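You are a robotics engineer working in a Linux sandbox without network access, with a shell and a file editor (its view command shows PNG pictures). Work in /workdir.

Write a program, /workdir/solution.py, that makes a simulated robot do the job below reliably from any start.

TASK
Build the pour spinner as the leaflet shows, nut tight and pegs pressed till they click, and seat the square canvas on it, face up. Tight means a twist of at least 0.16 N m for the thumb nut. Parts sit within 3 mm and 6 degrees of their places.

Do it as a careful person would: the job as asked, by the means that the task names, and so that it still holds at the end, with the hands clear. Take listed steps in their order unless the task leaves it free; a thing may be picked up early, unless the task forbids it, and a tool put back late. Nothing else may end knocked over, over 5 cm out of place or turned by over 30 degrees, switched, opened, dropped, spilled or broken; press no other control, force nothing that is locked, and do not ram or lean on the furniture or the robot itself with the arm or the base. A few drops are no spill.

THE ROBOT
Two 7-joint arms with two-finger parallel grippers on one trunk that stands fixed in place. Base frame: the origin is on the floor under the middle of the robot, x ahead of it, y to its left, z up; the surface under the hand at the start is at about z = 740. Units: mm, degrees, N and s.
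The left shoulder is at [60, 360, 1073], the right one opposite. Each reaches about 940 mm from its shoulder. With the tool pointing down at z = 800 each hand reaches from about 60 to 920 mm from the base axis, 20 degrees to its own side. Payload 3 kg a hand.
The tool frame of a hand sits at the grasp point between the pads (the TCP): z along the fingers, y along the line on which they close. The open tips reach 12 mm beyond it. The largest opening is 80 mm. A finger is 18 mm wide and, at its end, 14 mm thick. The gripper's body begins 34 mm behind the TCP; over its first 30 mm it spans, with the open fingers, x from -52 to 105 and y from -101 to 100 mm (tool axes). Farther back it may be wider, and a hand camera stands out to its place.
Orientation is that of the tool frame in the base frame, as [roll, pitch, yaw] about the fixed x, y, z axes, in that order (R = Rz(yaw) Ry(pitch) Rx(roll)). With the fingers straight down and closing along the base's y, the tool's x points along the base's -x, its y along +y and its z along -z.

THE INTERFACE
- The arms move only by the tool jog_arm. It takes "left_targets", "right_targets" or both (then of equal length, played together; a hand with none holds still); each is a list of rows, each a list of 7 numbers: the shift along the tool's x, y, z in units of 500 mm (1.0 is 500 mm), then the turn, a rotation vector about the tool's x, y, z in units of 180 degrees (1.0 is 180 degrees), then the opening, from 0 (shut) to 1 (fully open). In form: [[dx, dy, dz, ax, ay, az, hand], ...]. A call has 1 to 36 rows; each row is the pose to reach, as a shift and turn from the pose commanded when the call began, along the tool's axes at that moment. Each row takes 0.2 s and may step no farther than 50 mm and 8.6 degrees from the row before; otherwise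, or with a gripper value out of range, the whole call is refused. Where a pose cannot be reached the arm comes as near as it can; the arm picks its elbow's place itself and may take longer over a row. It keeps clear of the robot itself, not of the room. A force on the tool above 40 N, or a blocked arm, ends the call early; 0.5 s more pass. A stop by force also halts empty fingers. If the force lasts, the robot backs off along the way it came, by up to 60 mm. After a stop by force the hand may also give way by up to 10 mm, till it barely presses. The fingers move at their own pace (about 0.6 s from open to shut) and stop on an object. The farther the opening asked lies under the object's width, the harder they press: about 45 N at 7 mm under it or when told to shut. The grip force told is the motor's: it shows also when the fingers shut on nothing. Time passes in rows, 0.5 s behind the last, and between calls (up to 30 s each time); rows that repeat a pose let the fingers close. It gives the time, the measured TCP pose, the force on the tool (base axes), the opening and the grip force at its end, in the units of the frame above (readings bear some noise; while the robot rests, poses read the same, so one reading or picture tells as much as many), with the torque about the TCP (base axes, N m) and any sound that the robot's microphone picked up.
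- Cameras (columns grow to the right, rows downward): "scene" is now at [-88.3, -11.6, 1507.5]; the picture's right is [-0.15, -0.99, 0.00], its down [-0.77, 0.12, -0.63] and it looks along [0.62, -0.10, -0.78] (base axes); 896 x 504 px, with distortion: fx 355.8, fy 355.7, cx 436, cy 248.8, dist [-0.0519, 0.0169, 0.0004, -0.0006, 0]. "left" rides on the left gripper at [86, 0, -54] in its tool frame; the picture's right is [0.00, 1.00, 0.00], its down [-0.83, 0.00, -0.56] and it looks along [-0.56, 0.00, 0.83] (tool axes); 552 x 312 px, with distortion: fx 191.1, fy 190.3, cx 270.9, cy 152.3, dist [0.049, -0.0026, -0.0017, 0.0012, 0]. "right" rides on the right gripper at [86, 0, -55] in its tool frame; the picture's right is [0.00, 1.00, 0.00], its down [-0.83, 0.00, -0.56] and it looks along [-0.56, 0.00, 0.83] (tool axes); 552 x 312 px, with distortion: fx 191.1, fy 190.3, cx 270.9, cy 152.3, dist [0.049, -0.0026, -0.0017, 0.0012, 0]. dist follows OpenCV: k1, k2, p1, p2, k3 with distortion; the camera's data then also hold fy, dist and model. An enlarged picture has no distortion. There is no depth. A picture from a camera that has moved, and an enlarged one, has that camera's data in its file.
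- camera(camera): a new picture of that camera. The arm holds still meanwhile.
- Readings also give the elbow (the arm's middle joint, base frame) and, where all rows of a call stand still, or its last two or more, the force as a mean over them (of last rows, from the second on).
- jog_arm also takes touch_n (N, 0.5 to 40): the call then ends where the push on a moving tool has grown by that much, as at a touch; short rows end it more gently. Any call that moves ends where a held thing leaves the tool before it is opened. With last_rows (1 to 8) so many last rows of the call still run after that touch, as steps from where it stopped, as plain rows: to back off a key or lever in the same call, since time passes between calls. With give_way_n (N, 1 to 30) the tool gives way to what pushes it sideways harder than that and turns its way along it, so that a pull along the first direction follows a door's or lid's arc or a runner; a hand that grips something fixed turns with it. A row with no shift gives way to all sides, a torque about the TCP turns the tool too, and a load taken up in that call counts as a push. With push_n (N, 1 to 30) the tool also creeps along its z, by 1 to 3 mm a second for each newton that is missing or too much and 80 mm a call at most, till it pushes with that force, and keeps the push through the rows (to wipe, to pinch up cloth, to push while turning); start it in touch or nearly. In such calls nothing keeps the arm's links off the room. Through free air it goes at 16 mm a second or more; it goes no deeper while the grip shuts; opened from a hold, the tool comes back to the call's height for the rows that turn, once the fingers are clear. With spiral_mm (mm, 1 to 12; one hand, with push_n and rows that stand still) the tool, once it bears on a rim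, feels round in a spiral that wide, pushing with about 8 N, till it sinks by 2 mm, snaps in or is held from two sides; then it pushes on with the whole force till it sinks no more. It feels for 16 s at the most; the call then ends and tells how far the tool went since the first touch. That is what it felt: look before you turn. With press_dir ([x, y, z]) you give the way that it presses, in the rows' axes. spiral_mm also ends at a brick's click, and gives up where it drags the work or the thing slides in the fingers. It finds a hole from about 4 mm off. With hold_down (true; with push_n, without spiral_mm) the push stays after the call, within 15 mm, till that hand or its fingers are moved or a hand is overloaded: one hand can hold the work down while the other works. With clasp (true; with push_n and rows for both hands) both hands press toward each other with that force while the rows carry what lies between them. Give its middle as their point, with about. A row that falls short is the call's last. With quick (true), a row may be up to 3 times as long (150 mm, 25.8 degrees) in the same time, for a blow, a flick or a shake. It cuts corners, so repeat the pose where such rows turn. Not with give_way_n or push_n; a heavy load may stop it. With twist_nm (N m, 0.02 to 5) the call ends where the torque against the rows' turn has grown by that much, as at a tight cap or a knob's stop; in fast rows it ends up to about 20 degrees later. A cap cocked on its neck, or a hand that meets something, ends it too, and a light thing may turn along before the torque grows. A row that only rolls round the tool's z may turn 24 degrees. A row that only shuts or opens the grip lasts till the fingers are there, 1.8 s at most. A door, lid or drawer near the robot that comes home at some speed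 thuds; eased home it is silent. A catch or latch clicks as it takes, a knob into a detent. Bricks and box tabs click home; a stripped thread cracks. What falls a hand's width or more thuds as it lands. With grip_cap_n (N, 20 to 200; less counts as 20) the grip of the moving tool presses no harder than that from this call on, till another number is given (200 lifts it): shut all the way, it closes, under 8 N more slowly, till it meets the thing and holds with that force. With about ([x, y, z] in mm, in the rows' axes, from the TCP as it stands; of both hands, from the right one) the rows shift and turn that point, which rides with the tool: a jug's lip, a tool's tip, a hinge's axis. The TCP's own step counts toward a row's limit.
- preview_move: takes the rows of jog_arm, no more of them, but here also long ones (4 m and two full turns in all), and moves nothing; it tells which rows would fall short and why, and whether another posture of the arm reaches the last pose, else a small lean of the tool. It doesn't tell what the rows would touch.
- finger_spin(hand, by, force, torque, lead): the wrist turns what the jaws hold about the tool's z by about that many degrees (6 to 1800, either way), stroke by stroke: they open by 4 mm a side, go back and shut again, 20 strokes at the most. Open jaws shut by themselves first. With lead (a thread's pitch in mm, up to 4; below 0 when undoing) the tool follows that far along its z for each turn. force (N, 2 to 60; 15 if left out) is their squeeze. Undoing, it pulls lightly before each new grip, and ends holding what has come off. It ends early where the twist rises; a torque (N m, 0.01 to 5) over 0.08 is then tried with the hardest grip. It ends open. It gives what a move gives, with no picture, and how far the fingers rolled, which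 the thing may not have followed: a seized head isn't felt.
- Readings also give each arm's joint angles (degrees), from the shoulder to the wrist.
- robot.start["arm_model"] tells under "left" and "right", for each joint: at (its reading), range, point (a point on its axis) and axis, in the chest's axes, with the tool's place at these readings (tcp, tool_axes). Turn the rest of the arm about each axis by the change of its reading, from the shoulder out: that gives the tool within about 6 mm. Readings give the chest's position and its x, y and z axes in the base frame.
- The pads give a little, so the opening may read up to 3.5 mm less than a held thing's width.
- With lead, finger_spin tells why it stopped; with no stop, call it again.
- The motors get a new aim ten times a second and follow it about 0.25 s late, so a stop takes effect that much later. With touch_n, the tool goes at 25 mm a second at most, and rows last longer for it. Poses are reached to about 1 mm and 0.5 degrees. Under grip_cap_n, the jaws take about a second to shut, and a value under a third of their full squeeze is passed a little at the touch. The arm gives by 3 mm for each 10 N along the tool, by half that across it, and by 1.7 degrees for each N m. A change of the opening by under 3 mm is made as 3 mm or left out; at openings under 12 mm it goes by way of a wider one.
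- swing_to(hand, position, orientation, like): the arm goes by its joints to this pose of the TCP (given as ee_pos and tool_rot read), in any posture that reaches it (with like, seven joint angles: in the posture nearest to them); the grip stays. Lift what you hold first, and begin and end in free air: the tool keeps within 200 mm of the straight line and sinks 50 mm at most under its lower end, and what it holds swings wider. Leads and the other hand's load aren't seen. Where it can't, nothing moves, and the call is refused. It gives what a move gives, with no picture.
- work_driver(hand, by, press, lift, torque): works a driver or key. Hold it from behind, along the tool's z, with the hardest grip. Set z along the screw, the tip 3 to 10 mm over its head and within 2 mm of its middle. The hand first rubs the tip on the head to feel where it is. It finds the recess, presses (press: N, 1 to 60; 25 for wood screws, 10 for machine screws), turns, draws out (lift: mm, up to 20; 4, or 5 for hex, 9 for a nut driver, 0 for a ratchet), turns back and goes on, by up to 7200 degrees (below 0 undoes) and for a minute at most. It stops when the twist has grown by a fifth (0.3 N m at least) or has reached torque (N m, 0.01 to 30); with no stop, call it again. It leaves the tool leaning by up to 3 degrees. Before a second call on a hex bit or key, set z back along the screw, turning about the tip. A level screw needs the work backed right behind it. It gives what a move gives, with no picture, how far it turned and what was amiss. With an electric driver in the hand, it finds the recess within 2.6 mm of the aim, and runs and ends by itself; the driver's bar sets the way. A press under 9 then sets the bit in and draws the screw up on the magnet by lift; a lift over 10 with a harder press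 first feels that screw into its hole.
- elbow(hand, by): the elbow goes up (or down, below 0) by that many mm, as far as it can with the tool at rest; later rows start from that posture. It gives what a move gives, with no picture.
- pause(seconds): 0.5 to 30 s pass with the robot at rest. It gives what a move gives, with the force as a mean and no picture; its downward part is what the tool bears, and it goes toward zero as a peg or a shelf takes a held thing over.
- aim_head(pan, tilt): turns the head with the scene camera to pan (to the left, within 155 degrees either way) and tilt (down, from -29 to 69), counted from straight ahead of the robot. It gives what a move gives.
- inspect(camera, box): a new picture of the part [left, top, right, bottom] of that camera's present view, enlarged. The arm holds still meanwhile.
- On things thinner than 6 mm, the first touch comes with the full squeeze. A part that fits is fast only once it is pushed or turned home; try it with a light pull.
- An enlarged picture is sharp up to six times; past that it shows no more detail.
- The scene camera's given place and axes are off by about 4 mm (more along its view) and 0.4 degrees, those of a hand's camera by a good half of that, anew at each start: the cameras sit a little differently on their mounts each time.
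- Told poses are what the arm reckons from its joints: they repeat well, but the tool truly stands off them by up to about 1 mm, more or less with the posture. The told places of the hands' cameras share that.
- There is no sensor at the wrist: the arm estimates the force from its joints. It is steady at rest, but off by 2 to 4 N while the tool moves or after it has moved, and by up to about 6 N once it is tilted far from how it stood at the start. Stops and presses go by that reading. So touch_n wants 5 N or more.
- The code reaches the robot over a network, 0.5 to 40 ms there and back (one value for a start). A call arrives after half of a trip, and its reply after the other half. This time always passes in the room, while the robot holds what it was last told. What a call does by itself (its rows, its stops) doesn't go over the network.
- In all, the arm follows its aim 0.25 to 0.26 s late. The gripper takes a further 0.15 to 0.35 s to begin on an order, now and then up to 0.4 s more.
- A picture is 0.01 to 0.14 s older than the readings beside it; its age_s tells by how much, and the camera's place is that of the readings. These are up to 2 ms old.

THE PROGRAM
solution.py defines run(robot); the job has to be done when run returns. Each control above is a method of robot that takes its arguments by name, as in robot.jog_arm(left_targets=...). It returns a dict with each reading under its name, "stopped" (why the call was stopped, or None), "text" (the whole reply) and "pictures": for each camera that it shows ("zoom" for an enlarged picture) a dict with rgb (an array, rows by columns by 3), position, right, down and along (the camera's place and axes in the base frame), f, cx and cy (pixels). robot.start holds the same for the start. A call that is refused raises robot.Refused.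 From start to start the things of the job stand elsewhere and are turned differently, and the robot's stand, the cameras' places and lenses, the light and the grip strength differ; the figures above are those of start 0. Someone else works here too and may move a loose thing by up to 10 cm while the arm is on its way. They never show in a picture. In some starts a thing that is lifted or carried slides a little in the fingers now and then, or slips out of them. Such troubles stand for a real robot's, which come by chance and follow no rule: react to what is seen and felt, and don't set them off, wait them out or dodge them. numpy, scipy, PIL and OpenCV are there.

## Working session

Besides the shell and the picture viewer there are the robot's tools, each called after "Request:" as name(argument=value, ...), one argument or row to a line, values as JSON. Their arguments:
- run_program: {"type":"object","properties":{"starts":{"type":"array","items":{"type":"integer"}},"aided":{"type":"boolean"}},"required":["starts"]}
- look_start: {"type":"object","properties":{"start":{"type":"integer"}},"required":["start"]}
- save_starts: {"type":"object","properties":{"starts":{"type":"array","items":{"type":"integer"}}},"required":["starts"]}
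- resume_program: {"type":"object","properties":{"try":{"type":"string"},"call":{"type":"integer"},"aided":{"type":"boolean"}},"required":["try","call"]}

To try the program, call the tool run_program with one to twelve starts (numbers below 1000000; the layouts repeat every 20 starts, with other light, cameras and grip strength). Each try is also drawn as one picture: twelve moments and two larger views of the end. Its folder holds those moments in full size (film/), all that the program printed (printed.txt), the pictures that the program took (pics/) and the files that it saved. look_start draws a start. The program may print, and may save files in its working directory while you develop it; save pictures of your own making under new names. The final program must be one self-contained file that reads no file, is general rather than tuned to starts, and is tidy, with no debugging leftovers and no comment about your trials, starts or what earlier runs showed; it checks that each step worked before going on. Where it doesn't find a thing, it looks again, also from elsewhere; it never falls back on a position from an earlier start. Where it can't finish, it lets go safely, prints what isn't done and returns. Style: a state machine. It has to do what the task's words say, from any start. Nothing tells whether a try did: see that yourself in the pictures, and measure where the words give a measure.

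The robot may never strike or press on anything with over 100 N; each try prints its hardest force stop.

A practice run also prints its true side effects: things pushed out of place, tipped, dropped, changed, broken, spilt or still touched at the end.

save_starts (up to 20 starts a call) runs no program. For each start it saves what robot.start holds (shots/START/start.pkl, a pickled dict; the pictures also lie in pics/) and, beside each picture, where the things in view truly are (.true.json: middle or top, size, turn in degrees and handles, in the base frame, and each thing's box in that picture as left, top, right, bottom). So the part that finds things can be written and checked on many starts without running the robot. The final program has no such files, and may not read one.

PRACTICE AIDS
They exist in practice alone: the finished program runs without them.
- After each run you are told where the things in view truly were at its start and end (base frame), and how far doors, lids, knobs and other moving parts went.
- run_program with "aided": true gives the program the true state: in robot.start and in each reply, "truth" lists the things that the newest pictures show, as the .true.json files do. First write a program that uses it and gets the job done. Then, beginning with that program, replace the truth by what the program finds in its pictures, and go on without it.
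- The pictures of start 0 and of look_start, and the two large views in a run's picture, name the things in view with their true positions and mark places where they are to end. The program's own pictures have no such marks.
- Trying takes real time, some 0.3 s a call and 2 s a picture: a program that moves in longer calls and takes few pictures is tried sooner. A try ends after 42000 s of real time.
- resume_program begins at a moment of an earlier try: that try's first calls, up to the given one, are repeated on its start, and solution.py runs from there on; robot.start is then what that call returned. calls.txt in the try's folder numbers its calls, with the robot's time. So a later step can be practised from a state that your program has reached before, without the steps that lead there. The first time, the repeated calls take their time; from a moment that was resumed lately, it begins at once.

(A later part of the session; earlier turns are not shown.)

```bash
cd /workdir && cat src/70_job.py
```

```text
# ------------------------------------------------------------------ the job

PALM_DEPTH, THREAD_PITCH, NUT_TORQUE = 34.0, 1.25, 0.27
GRIPPED_PRESS, FULL_PRESS, ROUND_SPIKE = 22, 33, 13.0
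AIM_SPREAD = (0, 0, -0.4, 0.4, 0, -0.8, 0.8)
MOVES_PER_STEP = 120


class State(Enum):
    SURVEY = auto()
    NEXT_STEP = auto()
    APPROACH = auto()
    GRASP = auto()
    SET_DOWN = auto()
    OFFER = auto()
    INSERT = auto()
    SCREW_DOWN = auto()
    PRESS_HOME = auto()
    LIFT_OFF = auto()
    LET_GO = auto()
    CHECK = auto()
    REFASTEN = auto()
    TAKE_CANVAS = auto()
    SEAT_CANVAS = auto()
    CHECK_CANVAS = auto()
    RECOVER = auto()
    REVIEW = auto()
    SEARCH = auto()
    EXAMINE = auto()
    MAKE_ROOM = auto()
    FINISH = auto()
    DONE = auto()


class Builder(Worker):
    """The state machine. Each state is the method of the same name, and returns the state to go on with."""

    def __init__(self, robot):
        super().__init__(robot)
        self.plan = self.trouble = None
        self.moves, self.misses, self.fastened = 0, 0, False
        self.shifted, self.clues = [], []

    def run(self, state=State.SURVEY):
        while state is not State.DONE:
            self.moves += 1
            if self.moves > MOVES_PER_STEP:
                state = State.FINISH
            try:
                state = getattr(self, state.name.lower())()
            except (Trouble, self.robot.Refused) as trouble:
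                self.trouble, state = trouble, State.RECOVER

    # -------------------------------------------------------------- taking a part

    def survey(self):
        for arm in self.arms:
            arm.move(arm.aim.at_height(arm.parking.p[2]), arm.parking)
        for pan in (None, -25, 10):
            if pan is not None:
                self.robot.aim_head(pan=pan, tilt=48)
            seen = find_flat(self.head.look_wide(), "base", BENCH_GUESS)
            if seen.score > 0.7:
                break
        else:
            raise Trouble("the base is not to be seen")
        views = self.overlook(seen.pose.p)
        self.bench = Bench(level(refine(SHAPES["base"], seen.pose, views[-1:], ROUND_ON_SUPPORT, reach=20).pose.p))
        base = level(self.measure_base())
        self.head.agree(level(seen.pose.p), base)
        self.bench = bench = Bench(base)
        self.park()
        views.insert(0, self.work_area())
        heights = carve_heights(views, bench.z)
        leaflet = refine(SHAPES["leaflet"], find_leaflet(heights, base).pose, views, ON_SUPPORT, reach=10).pose
        canvas = find_flat(views[0], "canvas", bench.z + REST_TOP).pose
        canvas = refine(SHAPES["canvas"], canvas, views, ON_SUPPORT, reach=6).pose
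        bench.leaflet, bench.rest = Thing("leaflet", leaflet), Thing("rest", canvas.at_height(bench.z))
        bench.loose.append(Thing("canvas", canvas))
        self.take_stock(views)
        bench.set_clutter(heights)
        return State.NEXT_STEP

    def in_the_way(self):
        """Small parts that the finished cross would keep the hand from."""
        base = self.bench.base.pose.p
        cross = [Thing("blue arm", level(base + UP * SEATS["canvas"], yaw)) for yaw in (45, -45)]
        return [part for part in self.bench.loose
                if part.kind in FASTENERS and part not in self.shifted and norm(part.middle - base) < 215
                and all(cost > 1 for cost, *_ in Planner(self.bench, part, self.fitter, cross).grasps())]

    def choose(self, part):
        return Planner(self.bench, part, self.fitter).plan(self.arms, shift=part.stray or part.kind != STEPS[self.step])

    def next_step(self):
        if self.step == len(STEPS):
            return State.FINISH
        kind = STEPS[self.step]
        parts = (kind == "blue arm" and self.in_the_way()) or self.bench.stock(kind)
        if not parts:
            return State.SEARCH
        if kind == "canvas":
            self.part = parts[0]
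            return State.TAKE_CANVAS

        def effort(part):
            plan = self.choose(part)
            return (not part.stray, part.pose.tilt > 4, plan.cost) if plan else (math.inf,)

        self.part = min(parts, key=effort)
        return State.APPROACH

    def approach(self):
        """Hovers over the part and looks at it again, for it may have been moved."""
        part = self.part
        self.plan = first = self.choose(part)
        if first is None:
            return State.MAKE_ROOM if part.stray else self.doubt(part)
        self.use(first.arm)
        self.travel(first.grasp.raised(HOVER), first.width + JAW_PLAY)
        view = self.look_at(part.corners, 18)
        something_there = colour_share(view, part.kind, part.pose) > 0.4
        if part.stray:
            return State.GRASP
        pose = self.locate(part, view)
        if pose is None and something_there:
            return self.doubt(part)
        if pose is None:
            self.empty_places.append(part.middle)
            return State.SEARCH
        part.pose = pose
        self.plan = self.choose(part)
        if self.plan and self.plan.arm is self.arm and max(self.plan.grasp.gap(first.grasp)) < 20:
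            return State.GRASP
        return State.APPROACH

    def grasp(self):
        arm, part, grasp, width = self.arm, self.part, self.plan.grasp, self.plan.width
        arm.opening = min(width + JAW_PLAY, WIDE_OPEN)
        arm.move(grasp.raised(HOVER), grasp.raised(32), step=15)
        if arm.feel(grasp, step=3 if part.stray else 5, force=8) > 3 + 2 * part.stray:
            raise Trouble("the fingers met something on their way down")
        arm.grip(*((width / 3, width + 8) if part.stray else (width - 5, width + 3)))
        self.grip, self.fastened = Pose(arm.pose.p, grasp.R).inv() @ part.pose, False
        if not part.stray:
            self.withdraw()
        elif not self.ease_up(HOVER):
            raise Trouble(f"the {part.kind} is caught")
        return State.OFFER if self.plan.release is None else State.SET_DOWN

    def set_down(self):
        """Sets the held part down in the open, as upright as can be, or lays the canvas back on its rest."""
        arm, part, bench = self.arm, self.part, self.bench
        if part.kind == "canvas":
            self.lay_canvas(edges_of(bench.rest.pose.raised(REST_TOP), arm), bench.rest.corners, bench.terrain(part))
            return State.NEXT_STEP
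        _, release = Planner(bench, part, self.fitter).release(arm, arm.joints, arm.aim, self.grip, round(arm.width))
        if release is None:
            raise Trouble("there is no room to set the part down")
        self.travel(release.raised(26))
        arm.feel(release, step=3)
        part.pose, part.stray = arm.pose @ self.grip, False
        arm.open(round(arm.width) + 2 * JAW_PLAY, rows=3)
        if part.pose.tilt < 35:
            part.pose = level(part.pose.p, part.pose.yaw).at_height(bench.z)
        self.withdraw()
        self.shifted.append(part)
        return State.NEXT_STEP if part.corners[:, 2].min() < bench.z + 10 else State.SEARCH

    # -------------------------------------------------------------- fitting it

    @property
    def pin_top(self):
        return SEATS["peg"] + STUD_HEIGHT if self.part.kind == "peg" else SPINDLE_TOP

    def offer(self):
        """Holds the part over its pin, and measures both."""
        kind, taken = self.part.kind, self.grip
        if kind in ("peg", *ARMS):
            self.seat = self.free_seats(kind)[0]
            self.travel(self.holding_at(self.pin_top + 22) @ Pose((0, 45 * (kind == "blue arm"), 0)))
            self.look_at_cross()
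        self.seat = self.free_seats(kind)[0]
        self.travel(self.holding_at(self.pin_top + 22))
        held = (self.arm.pose @ self.grip)(self.part.shape.corners.clip(-35, 35))
        view = self.arm.look_at(np.vstack([held, self.seat.at_height(self.bench.z + SPINDLE_SHOULDER).p]), 14)
        if not self.measure_grip(view) or taken.gap(self.grip)[1] > (4 if kind in FASTENERS else 12):
            return State.SET_DOWN
        if kind in FASTENERS and not self.measure_pin(view) and kind == "peg":
            return self.missed()
        return State.INSERT

    def missed(self):
        self.misses += 1
        if self.misses % 4 == 0:
            raise Trouble(f"the {self.part.kind} does not find its pin")
        return State.OFFER

    def insert(self):
        """Leads the part onto its pin. The palm keeps the ring from being led home; it slides the last bit."""
        arm, kind = self.arm, self.part.kind
        aside = Pose((AIM_SPREAD[self.misses % len(AIM_SPREAD)], 0, 0))
        arm.home_in(self.holding_at(self.pin_top + 1.2) @ aside, self.grip.p, 0.25 if kind in FASTENERS else 0.45)
        arm.heard = ""
        depth = max(SEATS[kind] - 1, SPINDLE_TOP + 2.5 - PALM_DEPTH - self.grip.p[2])
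        self.lower_to(depth)
        if kind == "peg":
            return State.PRESS_HOME
        entered = SPINDLE_TOP - 2 if kind == "nut" else depth + 3.5
        for radius in (2.5, 2.5, 3.5, 2.5):
            if self.height_held() > entered:
                arm.rub(radius)
                self.lower_to(depth)
        if self.height_held() > entered:
            return State.LIFT_OFF
        return State.SCREW_DOWN if kind == "nut" else State.LET_GO

    def screw_down(self):
        """A single rise of the twist may be a stiff spot; the nut is tight when it rises twice in a row."""
        arm, rises = self.arm, 0
        start, arm.held_width = arm.pose, None
        for _ in range(8):
            arm.command("finger_spin", by=1800, force=15, torque=NUT_TORQUE, lead=THREAD_PITCH)
            arm.opening = round(arm.width)
            if (arm.stopped and "twist" not in arm.stopped) or self.height_held() < SEATS["nut"] - 5:
                break
            rises = rises + 1 if arm.stopped else 0
            if rises == 2:
                self.fastened = True
                return State.LET_GO
            arm.move(*arm.chain.sweep(arm.aim, start.at_height(arm.aim.p[2])))
        raise Trouble("the nut did not come tight")

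    def press_home(self):
        """Pushes the peg till it is heard to snap in. The cross tips a little, and the hand leans with it."""
        arm, axis, start = self.arm, self.bench.base.pose.p, self.arm.aim
        lean = turn(2.0 * unit(np.cross(UP, self.seat.p - axis)))
        limit = GRIPPED_PRESS if arm.held_width else FULL_PRESS
        arm.jog([start.turned(lean, self.seat.p).raised(-3)] * 2)
        for _ in range(14):
            snapped = "snap" in arm.heard
            arm.jog([arm.aim.raised(-depth) for depth in (1, 2, 2.5 + 1.5 * snapped)])
            beside_hole = arm.force[2] > 9 and self.height_held() > SEATS["peg"] + 1.5
            if snapped or beside_hole or arm.stopped or norm(arm.force) > limit:
                break
        arm.follow([start], 3)
        self.fastened = "snap" in arm.heard
        if not self.fastened:
            return State.LIFT_OFF if beside_hole and arm.held_width else State.LET_GO
        arm.follow([self.holding_at(SEATS["peg"])], 2)
        drift = wrap(bearing(self.seat.p - axis) - 45, 90)
        self.swing(-drift)
        self.seat = self.seat.turned(turn(-drift * UP), axis)
        return State.LET_GO

    def lift_off(self):
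        """Takes the part back up, to aim anew. One that holds on to its pin is left there."""
        self.arm.jog([self.arm.aim.raised(3)])
        if not self.ease_up(self.pin_top + 8 - self.height_held()):
            self.arm.jog([self.arm.aim.raised(-4)])
            return State.LET_GO
        self.arm.settle()
        return self.missed()

    def let_go(self):
        self.part.pose = self.arm.pose @ self.grip
        self.arm.open(WIDTHS[self.part.kind] + JAW_PLAY)
        self.withdraw(self.bench.z + 135 - self.arm.aim.p[2])
        self.arm.settle()
        return State.CHECK

    def check(self):
        part = self.part
        seat = level(self.seat.p, part.pose.yaw)
        view = self.look_at(seat(part.shape.corners), 12)
        fit = refine_any(part.shape, map(seat.raised, range(0, 16, 3)), [view], ON_PIN, enough=0.7)
        offset = fit.pose.p - seat.p
        if fit.score < 0.5 or norm(offset[:2]) > 2.5 or colour_share(view, part.kind, fit.pose) < 0.5:
            raise Trouble(f"the {part.kind} does not sit on its pin")
        part.pose, home = level(fit.pose.p, fit.pose.yaw), offset[2] < 2.5
        if part.kind in FASTENERS and not (home and self.fastened):
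            return State.REFASTEN
        if not home:
            part.stray = True
            return State.APPROACH
        part.pose = level(seat.p, fit.pose.yaw)
        return self.step_done()

    def refasten(self):
        """Returns to a part that is on its pin but not fast: round the nut, or onto the shoulder of the peg."""
        arm, is_nut, height = self.arm, self.part.kind == "nut", self.part.pose.p[2] - self.bench.z
        self.seat = level(self.part.pose.p, self.seat.yaw).at_height(self.seat.p[2])
        self.grip = Pose(UP * (FINGERTIP + (2 if is_nut else PEG_BODY)), fingers_down(0)).inv()
        self.travel(self.holding_at(height + 25), WIDTHS["nut"] + JAW_PLAY if is_nut else ROUND_SPIKE)
        arm.home_in(self.holding_at(height + 14), self.grip.p, 0.45)
        arm.heard = ""
        self.lower_to(height if is_nut else SEATS["peg"] - 1)
        if is_nut and self.fastened:
            start = arm.pose
            arm.command("finger_spin", by=-720, force=30, lead=-THREAD_PITCH)
            arm.open(WIDTHS["nut"] + JAW_PLAY)
            arm.move(*arm.chain.sweep(arm.aim, start.at_height(arm.aim.p[2])))
        return State.SCREW_DOWN if is_nut else State.PRESS_HOME

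    def step_done(self):
        self.bench.loose.remove(self.part)
        self.bench.fitted.append(self.part)
        self.step, self.moves, self.misses, self.fastened = self.step + 1, 0, 0, False
        self.empty_places.clear()
        return State.NEXT_STEP

    # -------------------------------------------------------------- the canvas

    def take_canvas(self):
        """A canvas that has strayed from its rest is laid back on it first, so that the cross can be seen."""
        bench, canvas = self.bench, self.part
        if not canvas.stray:
            self.measure_spinner()
            if abs(wrap(self.drift(), 90)) > 5:
                self.turn_cross(-wrap(self.drift(), 90))
                return State.TAKE_CANVAS
            self.measure_canvas(ON_SUPPORT)
        options = [Scoop(cost + abs(along - 9) / 5 + flip / 15 + DETOUR_COST * (arm is self.helper),
                         arm, frame, edge_hold(along, flip + 180 * (arm is self.helper)))
                   for arm in self.arms for cost, frame in edges_of(canvas.pose, arm)
                   for along, flip in product((9, -9, 34, -34, 62, -62), (0, 180))]
        self.plan = way = plan_scoop(options, (canvas if canvas.stray else bench.rest).corners, bench.terrain(canvas))
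        self.use(way.arm)
        arm = self.arm
        self.travel(way.beside.raised(30), WIDE_OPEN)
        if not canvas.stray:
            axis = bench.base.pose
            rotor = shape_of(bench.fitted, axis)
            self.head.agree(refine(rotor, axis, [self.head.look_at(axis(rotor.corners), 15)], ON_SUPPORT).pose, axis)
        if arm.feel(way.beside, way.under, step=5, force=10) > 3 or arm.feel(way.pinch, step=5, force=12) > 3:
            raise Trouble("the hand met something at the canvas")
        arm.jog([arm.aim] * 8, np.linspace(WIDE_OPEN, CANVAS_THICKNESS + 2, 8))
        arm.grip(CANVAS_THICKNESS - 5, CANVAS_THICKNESS + 3)
        self.grip = way.hold.inv()
        self.withdraw(30)
        fit_to_seat = not canvas.stray and arm is self.fitter and abs(way.hold.p[1]) < 40
        return State.SEAT_CANVAS if fit_to_seat else State.SET_DOWN

    def lay_canvas(self, places, support, terrain):
        """Lays the canvas down, far side first, in the handiest of several poses that each come with a cost."""
        arm, canvas, hold = self.arm, self.part, self.plan.hold
        way = plan_scoop([Scoop(cost, arm, frame, hold) for cost, frame in places], support, terrain)
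        tipped = way.pinch @ hold.inv()
        self.travel(tipped.raised(22) @ self.grip.inv())
        canvas.pose = arm.pose @ self.grip
        views = [arm.look_wide(), self.head.look_at(canvas.corners, 25)]
        guesses = [arm.pose @ Pose(UP * out, turn((0, twist, 0))) @ self.grip
                   for twist, out in product((0, -4, 4, -8, 8, -14, 14), (4, 10))]
        fit = refine_any(canvas.shape, guesses, views, (9, 0.3, 9, 2, 9, 1), axes=arm.pose.R, reach=6)
        self.grip = arm.pose.inv() @ fit.pose
        pinch = tipped @ self.grip.inv()
        arm.move(pinch.raised(13), step=8)
        arm.settle()
        arm.feel(pinch.raised(11), pinch, step=2, force=5)
        arm.open(WIDE_OPEN, rows=10)
        canvas.pose, canvas.stray = way.canvas, False
        arm.feel(way.under, way.beside, step=5, force=10)
        self.withdraw(40)

    def seat_canvas(self):
        self.seat = self.free_seats("canvas")[0]
        pegs = shape_of(thing for thing in self.bench.fitted if thing.kind == "peg")
        self.lay_canvas([(0, self.seat)], pegs.corners, self.bench.ground(self.part))
        return State.CHECK_CANVAS

    def check_canvas(self):
        """The canvas lies level and low enough only with all four pegs in the corners of its frame."""
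        self.use(self.fitter)
        self.measure_canvas(ANYWHERE)
        if norm(self.part.pose.p - self.seat.p) < 3 and self.part.pose.tilt < 1.5:
            return self.step_done()
        self.part.stray = True
        return State.TAKE_CANVAS

    # -------------------------------------------------------------- setbacks and the end

    def free_hand(self):
        """Opens the hand and draws it back along its fingers, then up."""
        arm = self.arm
        at_canvas = angle_between(arm.aim.R[:, 2], -UP) > CAMERA_UP + 3
        arm.open(WIDE_OPEN if at_canvas else round(arm.width) + 4 + JAW_PLAY * bool(arm.held_width))
        arm.settle()
        arm.feel(arm.aim @ Pose(-UP * (35 if at_canvas else 2)), step=5, force=12)
        self.withdraw(max(0.0, self.bench.z + 135 - arm.aim.p[2]))

    def recover(self):
        if self.bench is None or self.bench.rest is None:
            return State.SURVEY
        if self.arm.held_width and self.ease_up(20):
            self.set_down()
        else:
            self.free_hand()
        return State.REVIEW

    def review(self):
        """After a setback, neither the spinner nor the part need be where they were."""
        if STEPS[self.step:] == ("canvas",):
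            self.bench.loose.clear()
            return State.SEARCH
        self.measure_spinner()
        return self.doubt(self.part) if self.part in self.bench.loose and self.bench.rides(self.part) else State.SEARCH

    def doubt(self, part):
        self.bench.loose.remove(part)
        self.clues = [(part.kind, part.middle)]
        return State.EXAMINE

    def missing(self):
        return [kind for kind, count in Counter(STEPS[self.step:]).items() if len(self.bench.stock(kind)) < count]

    def search(self):
        """Looks with the head, then with both hands, and at last for a part's colour and in the hidden corners."""
        bench, base = self.bench, self.bench.base.pose.p
        self.withdraw(max(0.0, bench.z + 220 - self.arm.aim.p[2]))
        self.park()
        views = [self.work_area()]
        self.take_stock(views)
        if self.missing():
            views += self.overlook(base)
            self.take_stock(views)
        if not self.missing():
            return State.NEXT_STEP
        kind = self.missing()[0]
        bulk = Bulk(views, kind, bench.lookalikes(kind), vec(*PLAN_START, bench.z + 6), vec(*PLAN_END, bench.z + 120), 6)
        corners = [base + 70 * heading(yaw) + UP * 20 for yaw in range(0, 360, 90)]
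        corners += [bench.rest.pose(70 * heading(yaw) + UP * 12) for yaw in range(0, 360, 90)]
        self.clues = [(kind, place) for place in bulk.clumps(bench.vacant)[:4] + corners if self.worth_a_look(place)]
        if self.clues:
            return State.EXAMINE
        self.trouble = f"a {kind} is not to be found"
        self.moves += MOVES_PER_STEP // 3
        self.empty_places.clear()
        return State.NEXT_STEP

    def examine(self):
        """Looks from all sides at a place where a part may lie askew."""
        bench, (kind, place) = self.bench, self.clues.pop(0)
        radius = SHAPES[kind].radius
        views = self.look_round(place, radius)
        low, high = place - (radius + 45), place + (radius + 45)
        bulk = Bulk(views, kind, bench.lookalikes(kind), vec(*low[:2], bench.z - 3), high, 2 + radius / 50)
        fit = best_fit(map(bulk.fit, bulk.clumps(bench.vacant)[:2]))
        if fit.score < (0.5 if kind in GREY_KINDS else 0.35):
            self.empty_places.append(place)
            return State.EXAMINE if self.clues else State.SEARCH
        self.part = part = Thing(kind, fit.pose, stray=True)
        bench.loose.append(part)
        if kind in ("ring", "canvas") and part.pose.tilt > 90:
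            part.pose = part.pose.turned(turn(180 * part.pose.R[:, 0]), part.middle)
        for seat in self.free_seats(kind) if kind == STEPS[self.step] else []:
            if norm((part.pose.p - seat.p)[:2]) < 4 and abs(part.pose.p[2] - seat.p[2]) < 15 and part.pose.tilt < 8:
                return self.check_again(seat)
        if kind == "canvas":
            part.stray = part.pose.tilt > 2 or abs(part.pose.p[2] - bench.z - REST_TOP) > 3
            for view in views:
                view.cover = shape_of([part])
            with suppress(Trouble):
                self.measure_cross(views)
        return State.NEXT_STEP

    def check_again(self, seat):
        self.seat = seat
        if self.part.kind == "canvas":
            return State.CHECK_CANVAS
        self.use(self.fitter)
        self.travel(Pose(seat.p, fingers_down(seat.yaw)).at_height(self.bench.z + 135))
        return State.CHECK

    def make_room(self):
        """For a part that the hand cannot get round: turns the cross, or pushes the part or the canvas away."""
        bench, part = self.bench, self.part
        offset = part.middle - bench.base.pose.p
        if bench.cross and norm(offset[:2]) < 150:
            angle = wrap(bearing(offset) - bench.cross[0].pose.yaw - 45, 90)
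            if abs(angle) > 8 and offset[2] < SEATS["blue arm"]:
                self.turn_cross(angle)
                return State.APPROACH
        stroke = Planner(bench, part, self.fitter).stroke(self.arms, map(heading, range(0, 360, 20)), 50)
        for canvas in bench.stock("canvas"):
            across = bench.rest.pose.R[:, 1]
            way = across * np.sign((bench.rest.pose.p - part.middle) @ across)
            length = REST_HALF_WIDTH - 11 - (canvas.pose.p - bench.rest.pose.p) @ way
            if stroke is None and length > 8 and norm(part.middle - canvas.middle) < CANVAS_HALF + 60:
                stroke, part = Planner(bench, canvas, self.fitter).stroke(self.arms, [way], length), canvas
        if stroke is None:
            self.trouble = f"the hand cannot get at a {self.part.kind}"
            self.shifted.append(self.part)
            self.moves += MOVES_PER_STEP // 4
            return State.SEARCH if self.part.kind == STEPS[self.step] else State.NEXT_STEP
        self.use(stroke.arm)
        self.travel(stroke.start.raised(30), 0)
        self.arm.feel(stroke.start, stroke.end, step=4, force=8)
        part.pose = part.pose.shifted((self.arm.pose.p - stroke.start.p) * (0.9, 0.9, 0))
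        self.withdraw()
        return State.REVIEW

    def finish(self):
        if self.step < len(STEPS):
            print(f"Not fitted: {', '.join(STEPS[self.step:])}. Last trouble: {self.trouble}.")
        for last_move in (self.put_back, self.lower_and_open, self.park) if self.bench else ():
            with suppress(Trouble, self.robot.Refused):
                last_move()
        return State.DONE

    def put_back(self):
        if self.arm.held_width:
            self.recover()

    def lower_and_open(self):
        if self.arm.held_width:
            self.arm.feel(self.arm.aim.at_height(self.bench.z))
            self.free_hand()


def run(robot):
    Builder(robot).run()
```

```bash
cd /workdir && cat src/00_head.py src/10_geom.py src/20_shape.py src/25_kit.py src/30_kin.py
```

```text
"""Builds the pour spinner from its kit and seats the square canvas on it."""

import math
from collections import Counter, namedtuple
from contextlib import suppress
from enum import Enum, auto
from functools import cached_property, lru_cache
from itertools import product

import cv2
import numpy as np
from scipy import ndimage
from scipy.spatial import ConvexHull
from scipy.spatial.transform import Rotation

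# ------------------------------------------------------------------ geometry

UP = np.array([0.0, 0.0, 1.0])


def vec(*values):
    return np.array(values, float)


def unit(v):
    v = np.asarray(v, float)
    return v / np.maximum(np.linalg.norm(v, axis=-1, keepdims=True), 1e-12)


def norm(v):
    return float(np.linalg.norm(v))


def turn(rotvec):
    """Rotation matrix of a rotation vector in degrees."""
    return cv2.Rodrigues(np.radians(np.asarray(rotvec, float)))[0]


def turn_of(R):
    """Rotation vector, in degrees, of a rotation matrix."""
    return Rotation.from_matrix(R).as_rotvec(degrees=True)


def heading(degrees):
    return vec(math.cos(math.radians(degrees)), math.sin(math.radians(degrees)), 0)


def bearing(v):
    return math.degrees(math.atan2(v[1], v[0]))


def wrap(degrees, period=360.0):
    return (degrees + period / 2) % period - period / 2


def angle_between(a, b):
    return math.degrees(math.acos(float(np.clip(unit(a) @ unit(b), -1, 1))))


def turn_onto(a, b):
    """The smallest rotation that takes direction a to direction b."""
    return turn(unit(np.cross(a, b)) * angle_between(a, b))


class Pose:
    """A rigid transform: position p and rotation matrix R."""

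    def __init__(self, p=(0, 0, 0), R=None):
        self.p = np.array(p, float)
        self.R = np.eye(3) if R is None else R

    def __matmul__(self, other):
        return Pose(self.p + self.R @ other.p, self.R @ other.R)

    def __call__(self, points):
        return np.asarray(points, float) @ self.R.T + self.p

    def inv(self):
        return Pose(-self.R.T @ self.p, self.R.T)

    def shifted(self, by):
        return Pose(self.p + by, self.R)

    def raised(self, by):
        return self.shifted(UP * by)

    def at_height(self, z):
        return self.raised(z - self.p[2])

    def turned(self, R, about=None):
        about = self.p if about is None else about
        return Pose(about + R @ (self.p - about), R @ self.R)

    def toward(self, other, share):
        return Pose(self.p + (other.p - self.p) * share, turn(turn_of(other.R @ self.R.T) * share) @ self.R)

    def gap(self, other):
        """Distance in mm and angle in degrees to another pose."""
        cosine = (np.sum(self.R * other.R) - 1) / 2
        return norm(other.p - self.p), math.degrees(math.acos(min(1.0, max(-1.0, cosine))))

    @property
    def yaw(self):
        return bearing(self.R[:, 0])

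    @property
    def tilt(self):
        return angle_between(self.R[:, 2], UP)


def level(p, yaw=0.0):
    return Pose(p, turn(UP * yaw))


def fingers_down(yaw):
    """Tool axes with the fingers down and the hand camera looking toward the bearing yaw."""
    return turn(UP * yaw) @ np.diag([-1.0, 1.0, -1.0])


def hand_yaw(pose):
    return bearing(-turn_onto(pose.R[:, 2], -UP) @ pose.R[:, 0])

# ------------------------------------------------------------------ shapes

class Shape:
    """A rigid thing as sampled edges, round walls and convex solids, in its own frame."""

    def __init__(self, spacing=1.5):
        self.spacing = spacing
        self.points = np.zeros((0, 3))
        self.tangents = np.zeros((0, 3))
        self.walls = []
        self.solids = []
        self.hulls = []

    def _add(self, points, tangents):
        self.points = np.vstack([self.points, points])
        self.tangents = np.vstack([self.tangents, tangents])
        return self

    def _segment(self, a, b):
        count = max(2, int(norm(b - a) / self.spacing))
        share = ((np.arange(count) + 0.5) / count)[:, None]
        return a + (b - a) * share, np.tile(unit(b - a), (count, 1))

    def line(self, a, b):
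        return self._add(*self._segment(vec(*a), vec(*b)))

    def circle(self, radius, z, x=0.0):
        count = max(24, int(2 * math.pi * radius / self.spacing))
        a = np.arange(count) * 2 * math.pi / count
        points = np.column_stack([x + radius * np.cos(a), radius * np.sin(a), np.full(count, float(z))])
        return self._add(points, np.column_stack([-np.sin(a), np.cos(a), 0 * a]))

    def solid(self, corners):
        corners = np.array(corners, float)
        self.hulls.append(corners)
        self.solids.append(np.unique(np.round(ConvexHull(corners).equations, 5), axis=0))
        return self

    def block(self, xs, ys, zs, taper=0.0, edges="top side foot"):
        def ring(z, inset):
            x0, x1, y0, y1 = min(xs) + inset, max(xs) - inset, min(ys) + inset, max(ys) - inset
            return [(x0, y0, z), (x1, y0, z), (x1, y1, z), (x0, y1, z)]
        foot, top = ring(zs[0], 0), ring(zs[1], taper)
        for k in range(4):
            for kind, a, b in (("foot", foot[k - 1], foot[k]), ("top", top[k - 1], top[k]), ("side", foot[k], top[k])):
                if kind in edges:
                    self.line(a, b)
        return self.solid(foot + top)

    def round(self, radii, zs, x=0.0, edges="top side foot"):
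        for kind, radius, z in zip(("foot", "top"), radii, zs):
            if kind in edges:
                self.circle(radius, z, x)
        if "side" in edges:
            self.walls.append((x, radii, zs))
        return self.solid([vec(x, 0, z) + radius * heading(a)
                           for radius, z in zip(radii, zs) for a in range(0, 360, 10)])

    def add(self, other, pose, edges=True):
        """Takes in another shape; without edges it only hides what lies behind it."""
        for corners in other.hulls:
            self.solid(pose(corners))
        return self._add(pose(other.points), other.tangents @ pose.R.T) if edges else self

    def hides(self, points, eye, inset=0.12):
        """Which of the points lie behind or inside the solids, seen from eye."""
        hidden = np.zeros(len(points), bool)
        for planes in self.solids:
            near = points @ planes[:, :3].T + planes[:, 3] + inset
            rate = planes[:, :3] @ eye + planes[:, 3] + inset - near
            crossing = -near / np.where(np.abs(rate) < 1e-9, 1e-9, rate)
            enter = np.where(rate <= -1e-9, crossing, 0).max(1).clip(0)
            leave = np.where(rate > -1e-9, crossing, 1).min(1).clip(None, 1)
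            hidden |= enter < leave
        return hidden

    def outline(self, eye):
        """Points and tangents of all the edges that show from eye."""
        points, tangents = [self.points], [self.tangents]
        for x, (r0, r1), (z0, z1) in self.walls:
            sight = eye - vec(x, 0, z0)
            cosine = (r0 + (r1 - r0) * sight[2] / (z1 - z0)) / max(norm(sight[:2]), 1e-6)
            if abs(cosine) < 0.95:
                for side in (-1, 1):
                    out = heading(bearing(sight) + side * math.degrees(math.acos(cosine)))
                    line = self._segment(vec(x, 0, z0) + r0 * out, vec(x, 0, z1) + r1 * out)
                    points.append(line[0])
                    tangents.append(line[1])
        points, tangents = np.vstack(points), np.vstack(tangents)
        shown = ~self.hides(points, eye)
        return points[shown], tangents[shown]

    @cached_property
    def corners(self):
        return np.vstack(self.hulls)

    @cached_property
    def middle(self):
        return (self.points.min(0) + self.points.max(0)) / 2

    @cached_property
    def radius(self):
        return float(np.linalg.norm(self.corners - self.middle, axis=1).max())

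    def contains(self, points, margin=0.0):
        return np.any([(points @ planes[:, :3].T + planes[:, 3]).max(1) < margin for planes in self.solids], axis=0)

    @cached_property
    def cloud(self):
        """Points that fill the shape, for keeping clear of it."""
        axes = [np.linspace(low + 0.2, high - 0.2, int((high - low) / 6) + 2)
                for low, high in zip(self.corners.min(0), self.corners.max(0))]
        grid = np.stack(np.meshgrid(*axes), -1).reshape(-1, 3)
        return np.vstack([grid[self.contains(grid)], self.points[::4]])


# ------------------------------------------------------------------ the kit (mm)

DISC_RIM, SPINDLE_FOOT, SPINDLE_SHOULDER, SPINDLE_TOP = 12.0, 24.0, 68.4, 81.0
STUD_REACH, STUD_HEIGHT, PEG_BODY = 88.5, 10.0, 20.0
REST_TOP, REST_HALF_WIDTH, CANVAS_HALF, CANVAS_THICKNESS = 35.0, 43.0, 90.0, 16.0
LEAFLET_HALF_WIDTH, LEAFLET_LEAN = 210.0, 30.0

ARMS = ("blue arm", "orange arm")

# The height of each part's underside over the bench once it is fitted, and the width by which it is gripped.
SEATS = {"ring": 24.0, "hub": 36.0, "blue arm": 52.0, "orange arm": 52.0, "nut": 70.0, "peg": 68.0, "canvas": 88.0}
WIDTHS = {"ring": 36.0, "hub": 50.0, "blue arm": 24.0, "orange arm": 24.0, "nut": 29.5, "peg": 24.0, "canvas": 16.0}


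def base_shape():
    shape = Shape(1.5).round((70, 70), (0, DISC_RIM))
    radii, heights = np.linspace(70, 6, 5), np.linspace(DISC_RIM, SPINDLE_FOOT, 5)
    for k in range(4):
        shape.round(radii[k:k + 2], heights[k:k + 2], edges="")
    shape.spacing = 0.6
    shape.round((6, 6), (SPINDLE_FOOT, SPINDLE_SHOULDER), edges="top side")
    shape.round((4, 4), (SPINDLE_SHOULDER, 79.2), edges="top side")
    return shape.round((4, 3), (79.2, SPINDLE_TOP), edges="top")


def hub_shape():
    shape = Shape(1).block((-25, 25), (-25, 25), (0, 15.8)).circle(6.7, 15.8).circle(6.7, 0)
    for x, y in ((1, 1), (1, -1), (-1, 1), (-1, -1)):
        xs, ys = (12.5 * x, 25 * x), (12.5 * y, 25 * y)
        shape.block(xs, ys, (15, 26), edges="top side").block(xs, ys, (26, 29), 2, "top side")
    return shape


def arm_shape(bridge):
    shape = Shape(1.5).block((-12.4, 12.4), (-12, 12), bridge)
    for side in (-1, 1):
        shape.block((12.4 * side, 104 * side), (-12, 12), (0, 15.8))
    shape.spacing = 0.8
    for x in (-STUD_REACH, STUD_REACH):
        shape.round((4, 4), (15.8, 24.5), x, "top side").round((4, 2.5), (24.5, 26), x, "top")
    return shape.circle(6.6, bridge[0]).circle(6.6, bridge[1])


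def peg_shape():
    shape = Shape(0.8).round((12, 12), (0, PEG_BODY)).circle(4.4, 0)
    shape.round((5, 5), (PEG_BODY, 24.2), edges="side foot")
    return shape.round((5, 2), (24.2, 29), edges="side top")


def rest_shape():
    shape = Shape(3)
    for side in (-1, 1):
        shape.block((-95, 95), (27 * side, REST_HALF_WIDTH * side), (0, REST_TOP))
    return shape


def leaflet_shape():
    """The leaning board, from the middle of its foot."""
    board = Shape(6).block((0, 6), (-LEAFLET_HALF_WIDTH, LEAFLET_HALF_WIDTH), (0, 300))
    return Shape().add(board, Pose(UP * 4, turn((0, LEAFLET_LEAN, 0))))


def pads_shape(opening):
    """The edges of the finger pads that the hand's own camera sees, in the tool frame."""
    shape = Shape(0.5)
    for side in (-1, 1):
        face, root, back = (side * (opening / 2 + depth) for depth in (1.0, 8.4, 9.5))
        shape.line((8.75, back, -5), (8.75, back, 8)).line((8, root, -6), (-8, root, -6))
        shape.line((-8.75, face, -6), (-8.75, root, -6)).line((8.75, face, 9.2), (8.75, root, 9.2))
    return shape


SHAPES = {
    "base": base_shape(),
    "ring": Shape(0.8).round((18, 18), (0, 12)).circle(6.5, 12).circle(6.5, 0),
    "hub": hub_shape(),
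    "blue arm": arm_shape((0, 7.7)),
    "orange arm": arm_shape((8.2, 15.8)),
    "nut": Shape(0.8).round((14.3, 14.3), (3.1, 14)).round((10.8, 10.8), (0, 3.1), edges="foot").circle(4.3, 0),
    "peg": peg_shape(),
    "canvas": Shape(3).block((-CANVAS_HALF, CANVAS_HALF), (-CANVAS_HALF, CANVAS_HALF), (0, CANVAS_THICKNESS)),
    "rest": rest_shape(),
    "leaflet": leaflet_shape(),
}


def finger_boxes(opening):
    """The two fingers as boxes (x, y and z ranges) in the tool frame."""
    boxes = []
    for side in (-1, 1):
        for width, inner, outer, zs in ((9, 0, 14, (-6, 12)), (10, 8, 20, (-14, -6)), (11, 12, 26, (-34, -14))):
            boxes.append(((-width, width), sorted((side * (opening / 2 + inner), side * (opening / 2 + outer))), zs))
    return boxes


HAND_BOXES = [
    ((-20, 20), (-94, 94), (-40, -34)), ((-24, 24), (-100, 100), (-125, -40)),
    ((-52, -28), (-17, 17), (-80, -45)), ((78, 98), (-15, 15), (-82, -51)),
    ((30, 110), (-15, 15), (-96, -62)), ((-46, 46), (-46, 46), (-290, -90)),
]


def box_skin(box, spacing):
    axes = [np.linspace(low, high, math.ceil((high - low) / spacing) + 1) for low, high in box]
    grid = np.stack(np.meshgrid(*axes), -1).reshape(-1, 3)
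    return grid[((grid == grid.min(0)) | (grid == grid.max(0))).any(1)]


@lru_cache
def hand_cloud(opening):
    """Points on the skin of the hand, in the tool frame."""
    return np.vstack([box_skin(box, 4) for box in finger_boxes(opening)] + [box_skin(box, 9) for box in HAND_BOXES])

# ------------------------------------------------------------------ kinematics

STRETCHED_ELBOW, TURNED_WRIST = 32.0, 115.0


class Chain:
    """The joints of one arm, from the robot's arm model."""

    def __init__(self, model, chest):
        self.zero = vec(*model["at"])
        self.low, self.high = np.array(model["range"], float).T
        self.points = chest(model["point"])
        self.axes = unit(model["axis"]) @ chest.R.T
        self.tool = chest @ Pose(model["tcp"], turn(turn_of(np.array(model["tool_axes"]).T)))
        self.shoulder = self.points[0]

    def forward(self, q):
        """The tool's pose, and a point and the axis of each joint."""
        R, p = np.eye(3), np.zeros(3)
        points, axes = np.empty((7, 3)), np.empty((7, 3))
        for k, (point, axis) in enumerate(zip(self.points, self.axes)):
            points[k], axes[k] = R @ point + p, R @ axis
            R = R @ turn(axis * (q[k] - self.zero[k]))
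            p = points[k] - R @ point
        return Pose(p, R) @ self.tool, points, axes

    def slack(self, q):
        """Degrees left to the nearest joint end, to a stretched elbow or to a wrist that turns over."""
        return float(min((q - self.low).min(), (self.high - q).min(), q[3] - STRETCHED_ELBOW, TURNED_WRIST - abs(q[4])))

    def easy_yaw(self, point):
        """The yaw of the hand, over a point, that leaves its last joint in the middle of its range."""
        return bearing(point - self.shoulder) + np.sign(self.axes[6, 2]) * (self.low[6] + self.high[6]) / 2

    def attitude(self, pose):
        """The hand's yaw, counted as its last joint can take it, and its lean as a rotation vector."""
        lean, easy = turn_onto(-UP, pose.R[:, 2]), self.easy_yaw(pose.p)
        return easy + wrap(hand_yaw(pose) - easy), turn_of(lean)

    def sweep(self, start, goal, step=30.0, swing=7.5):
        """Poses along a straight move that turns the way in which the wrist can."""
        (yaw, lean), (last_yaw, last_lean) = self.attitude(start), self.attitude(goal)
        count = max(1, norm(goal.p - start.p) / step, math.hypot(last_yaw - yaw, norm(last_lean - lean)) / swing)
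        return [Pose(start.p + (goal.p - start.p) * share,
                     turn(lean + (last_lean - lean) * share) @ fingers_down(yaw + (last_yaw - yaw) * share))
                for share in np.linspace(0, 1, math.ceil(count) + 1)]

    def solve(self, pose, q, rounds=30):
        """The posture near q that reaches the pose, or None."""
        q = np.array(q, float)
        for _ in range(rounds):
            tool, points, axes = self.forward(q)
            spin = cv2.Rodrigues(pose.R @ tool.R.T)[0].ravel()
            error = np.concatenate([(pose.p - tool.p) / 300, spin])
            if norm(error) < 1e-3:
                return q
            J = np.vstack([np.cross(axes, tool.p - points).T / 300, axes.T])
            step = np.degrees(J.T @ np.linalg.solve(J @ J.T + 1e-3 * np.eye(6), error))
            q = np.clip(q + step * min(1, 20 / np.abs(step).max()), self.low, self.high)
        return None

    def follow(self, q, *goals):
        """The postures along moves from goal to goal, or None where one falls short."""
        postures = [q]
        for start, goal in zip((self.forward(q)[0],) + goals, goals):
            for pose in self.sweep(start, goal, 80, 18)[1:]:
                postures.append(self.solve(pose, postures[-1], 12))
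                if postures[-1] is None:
                    return None
        return postures[1:]
```

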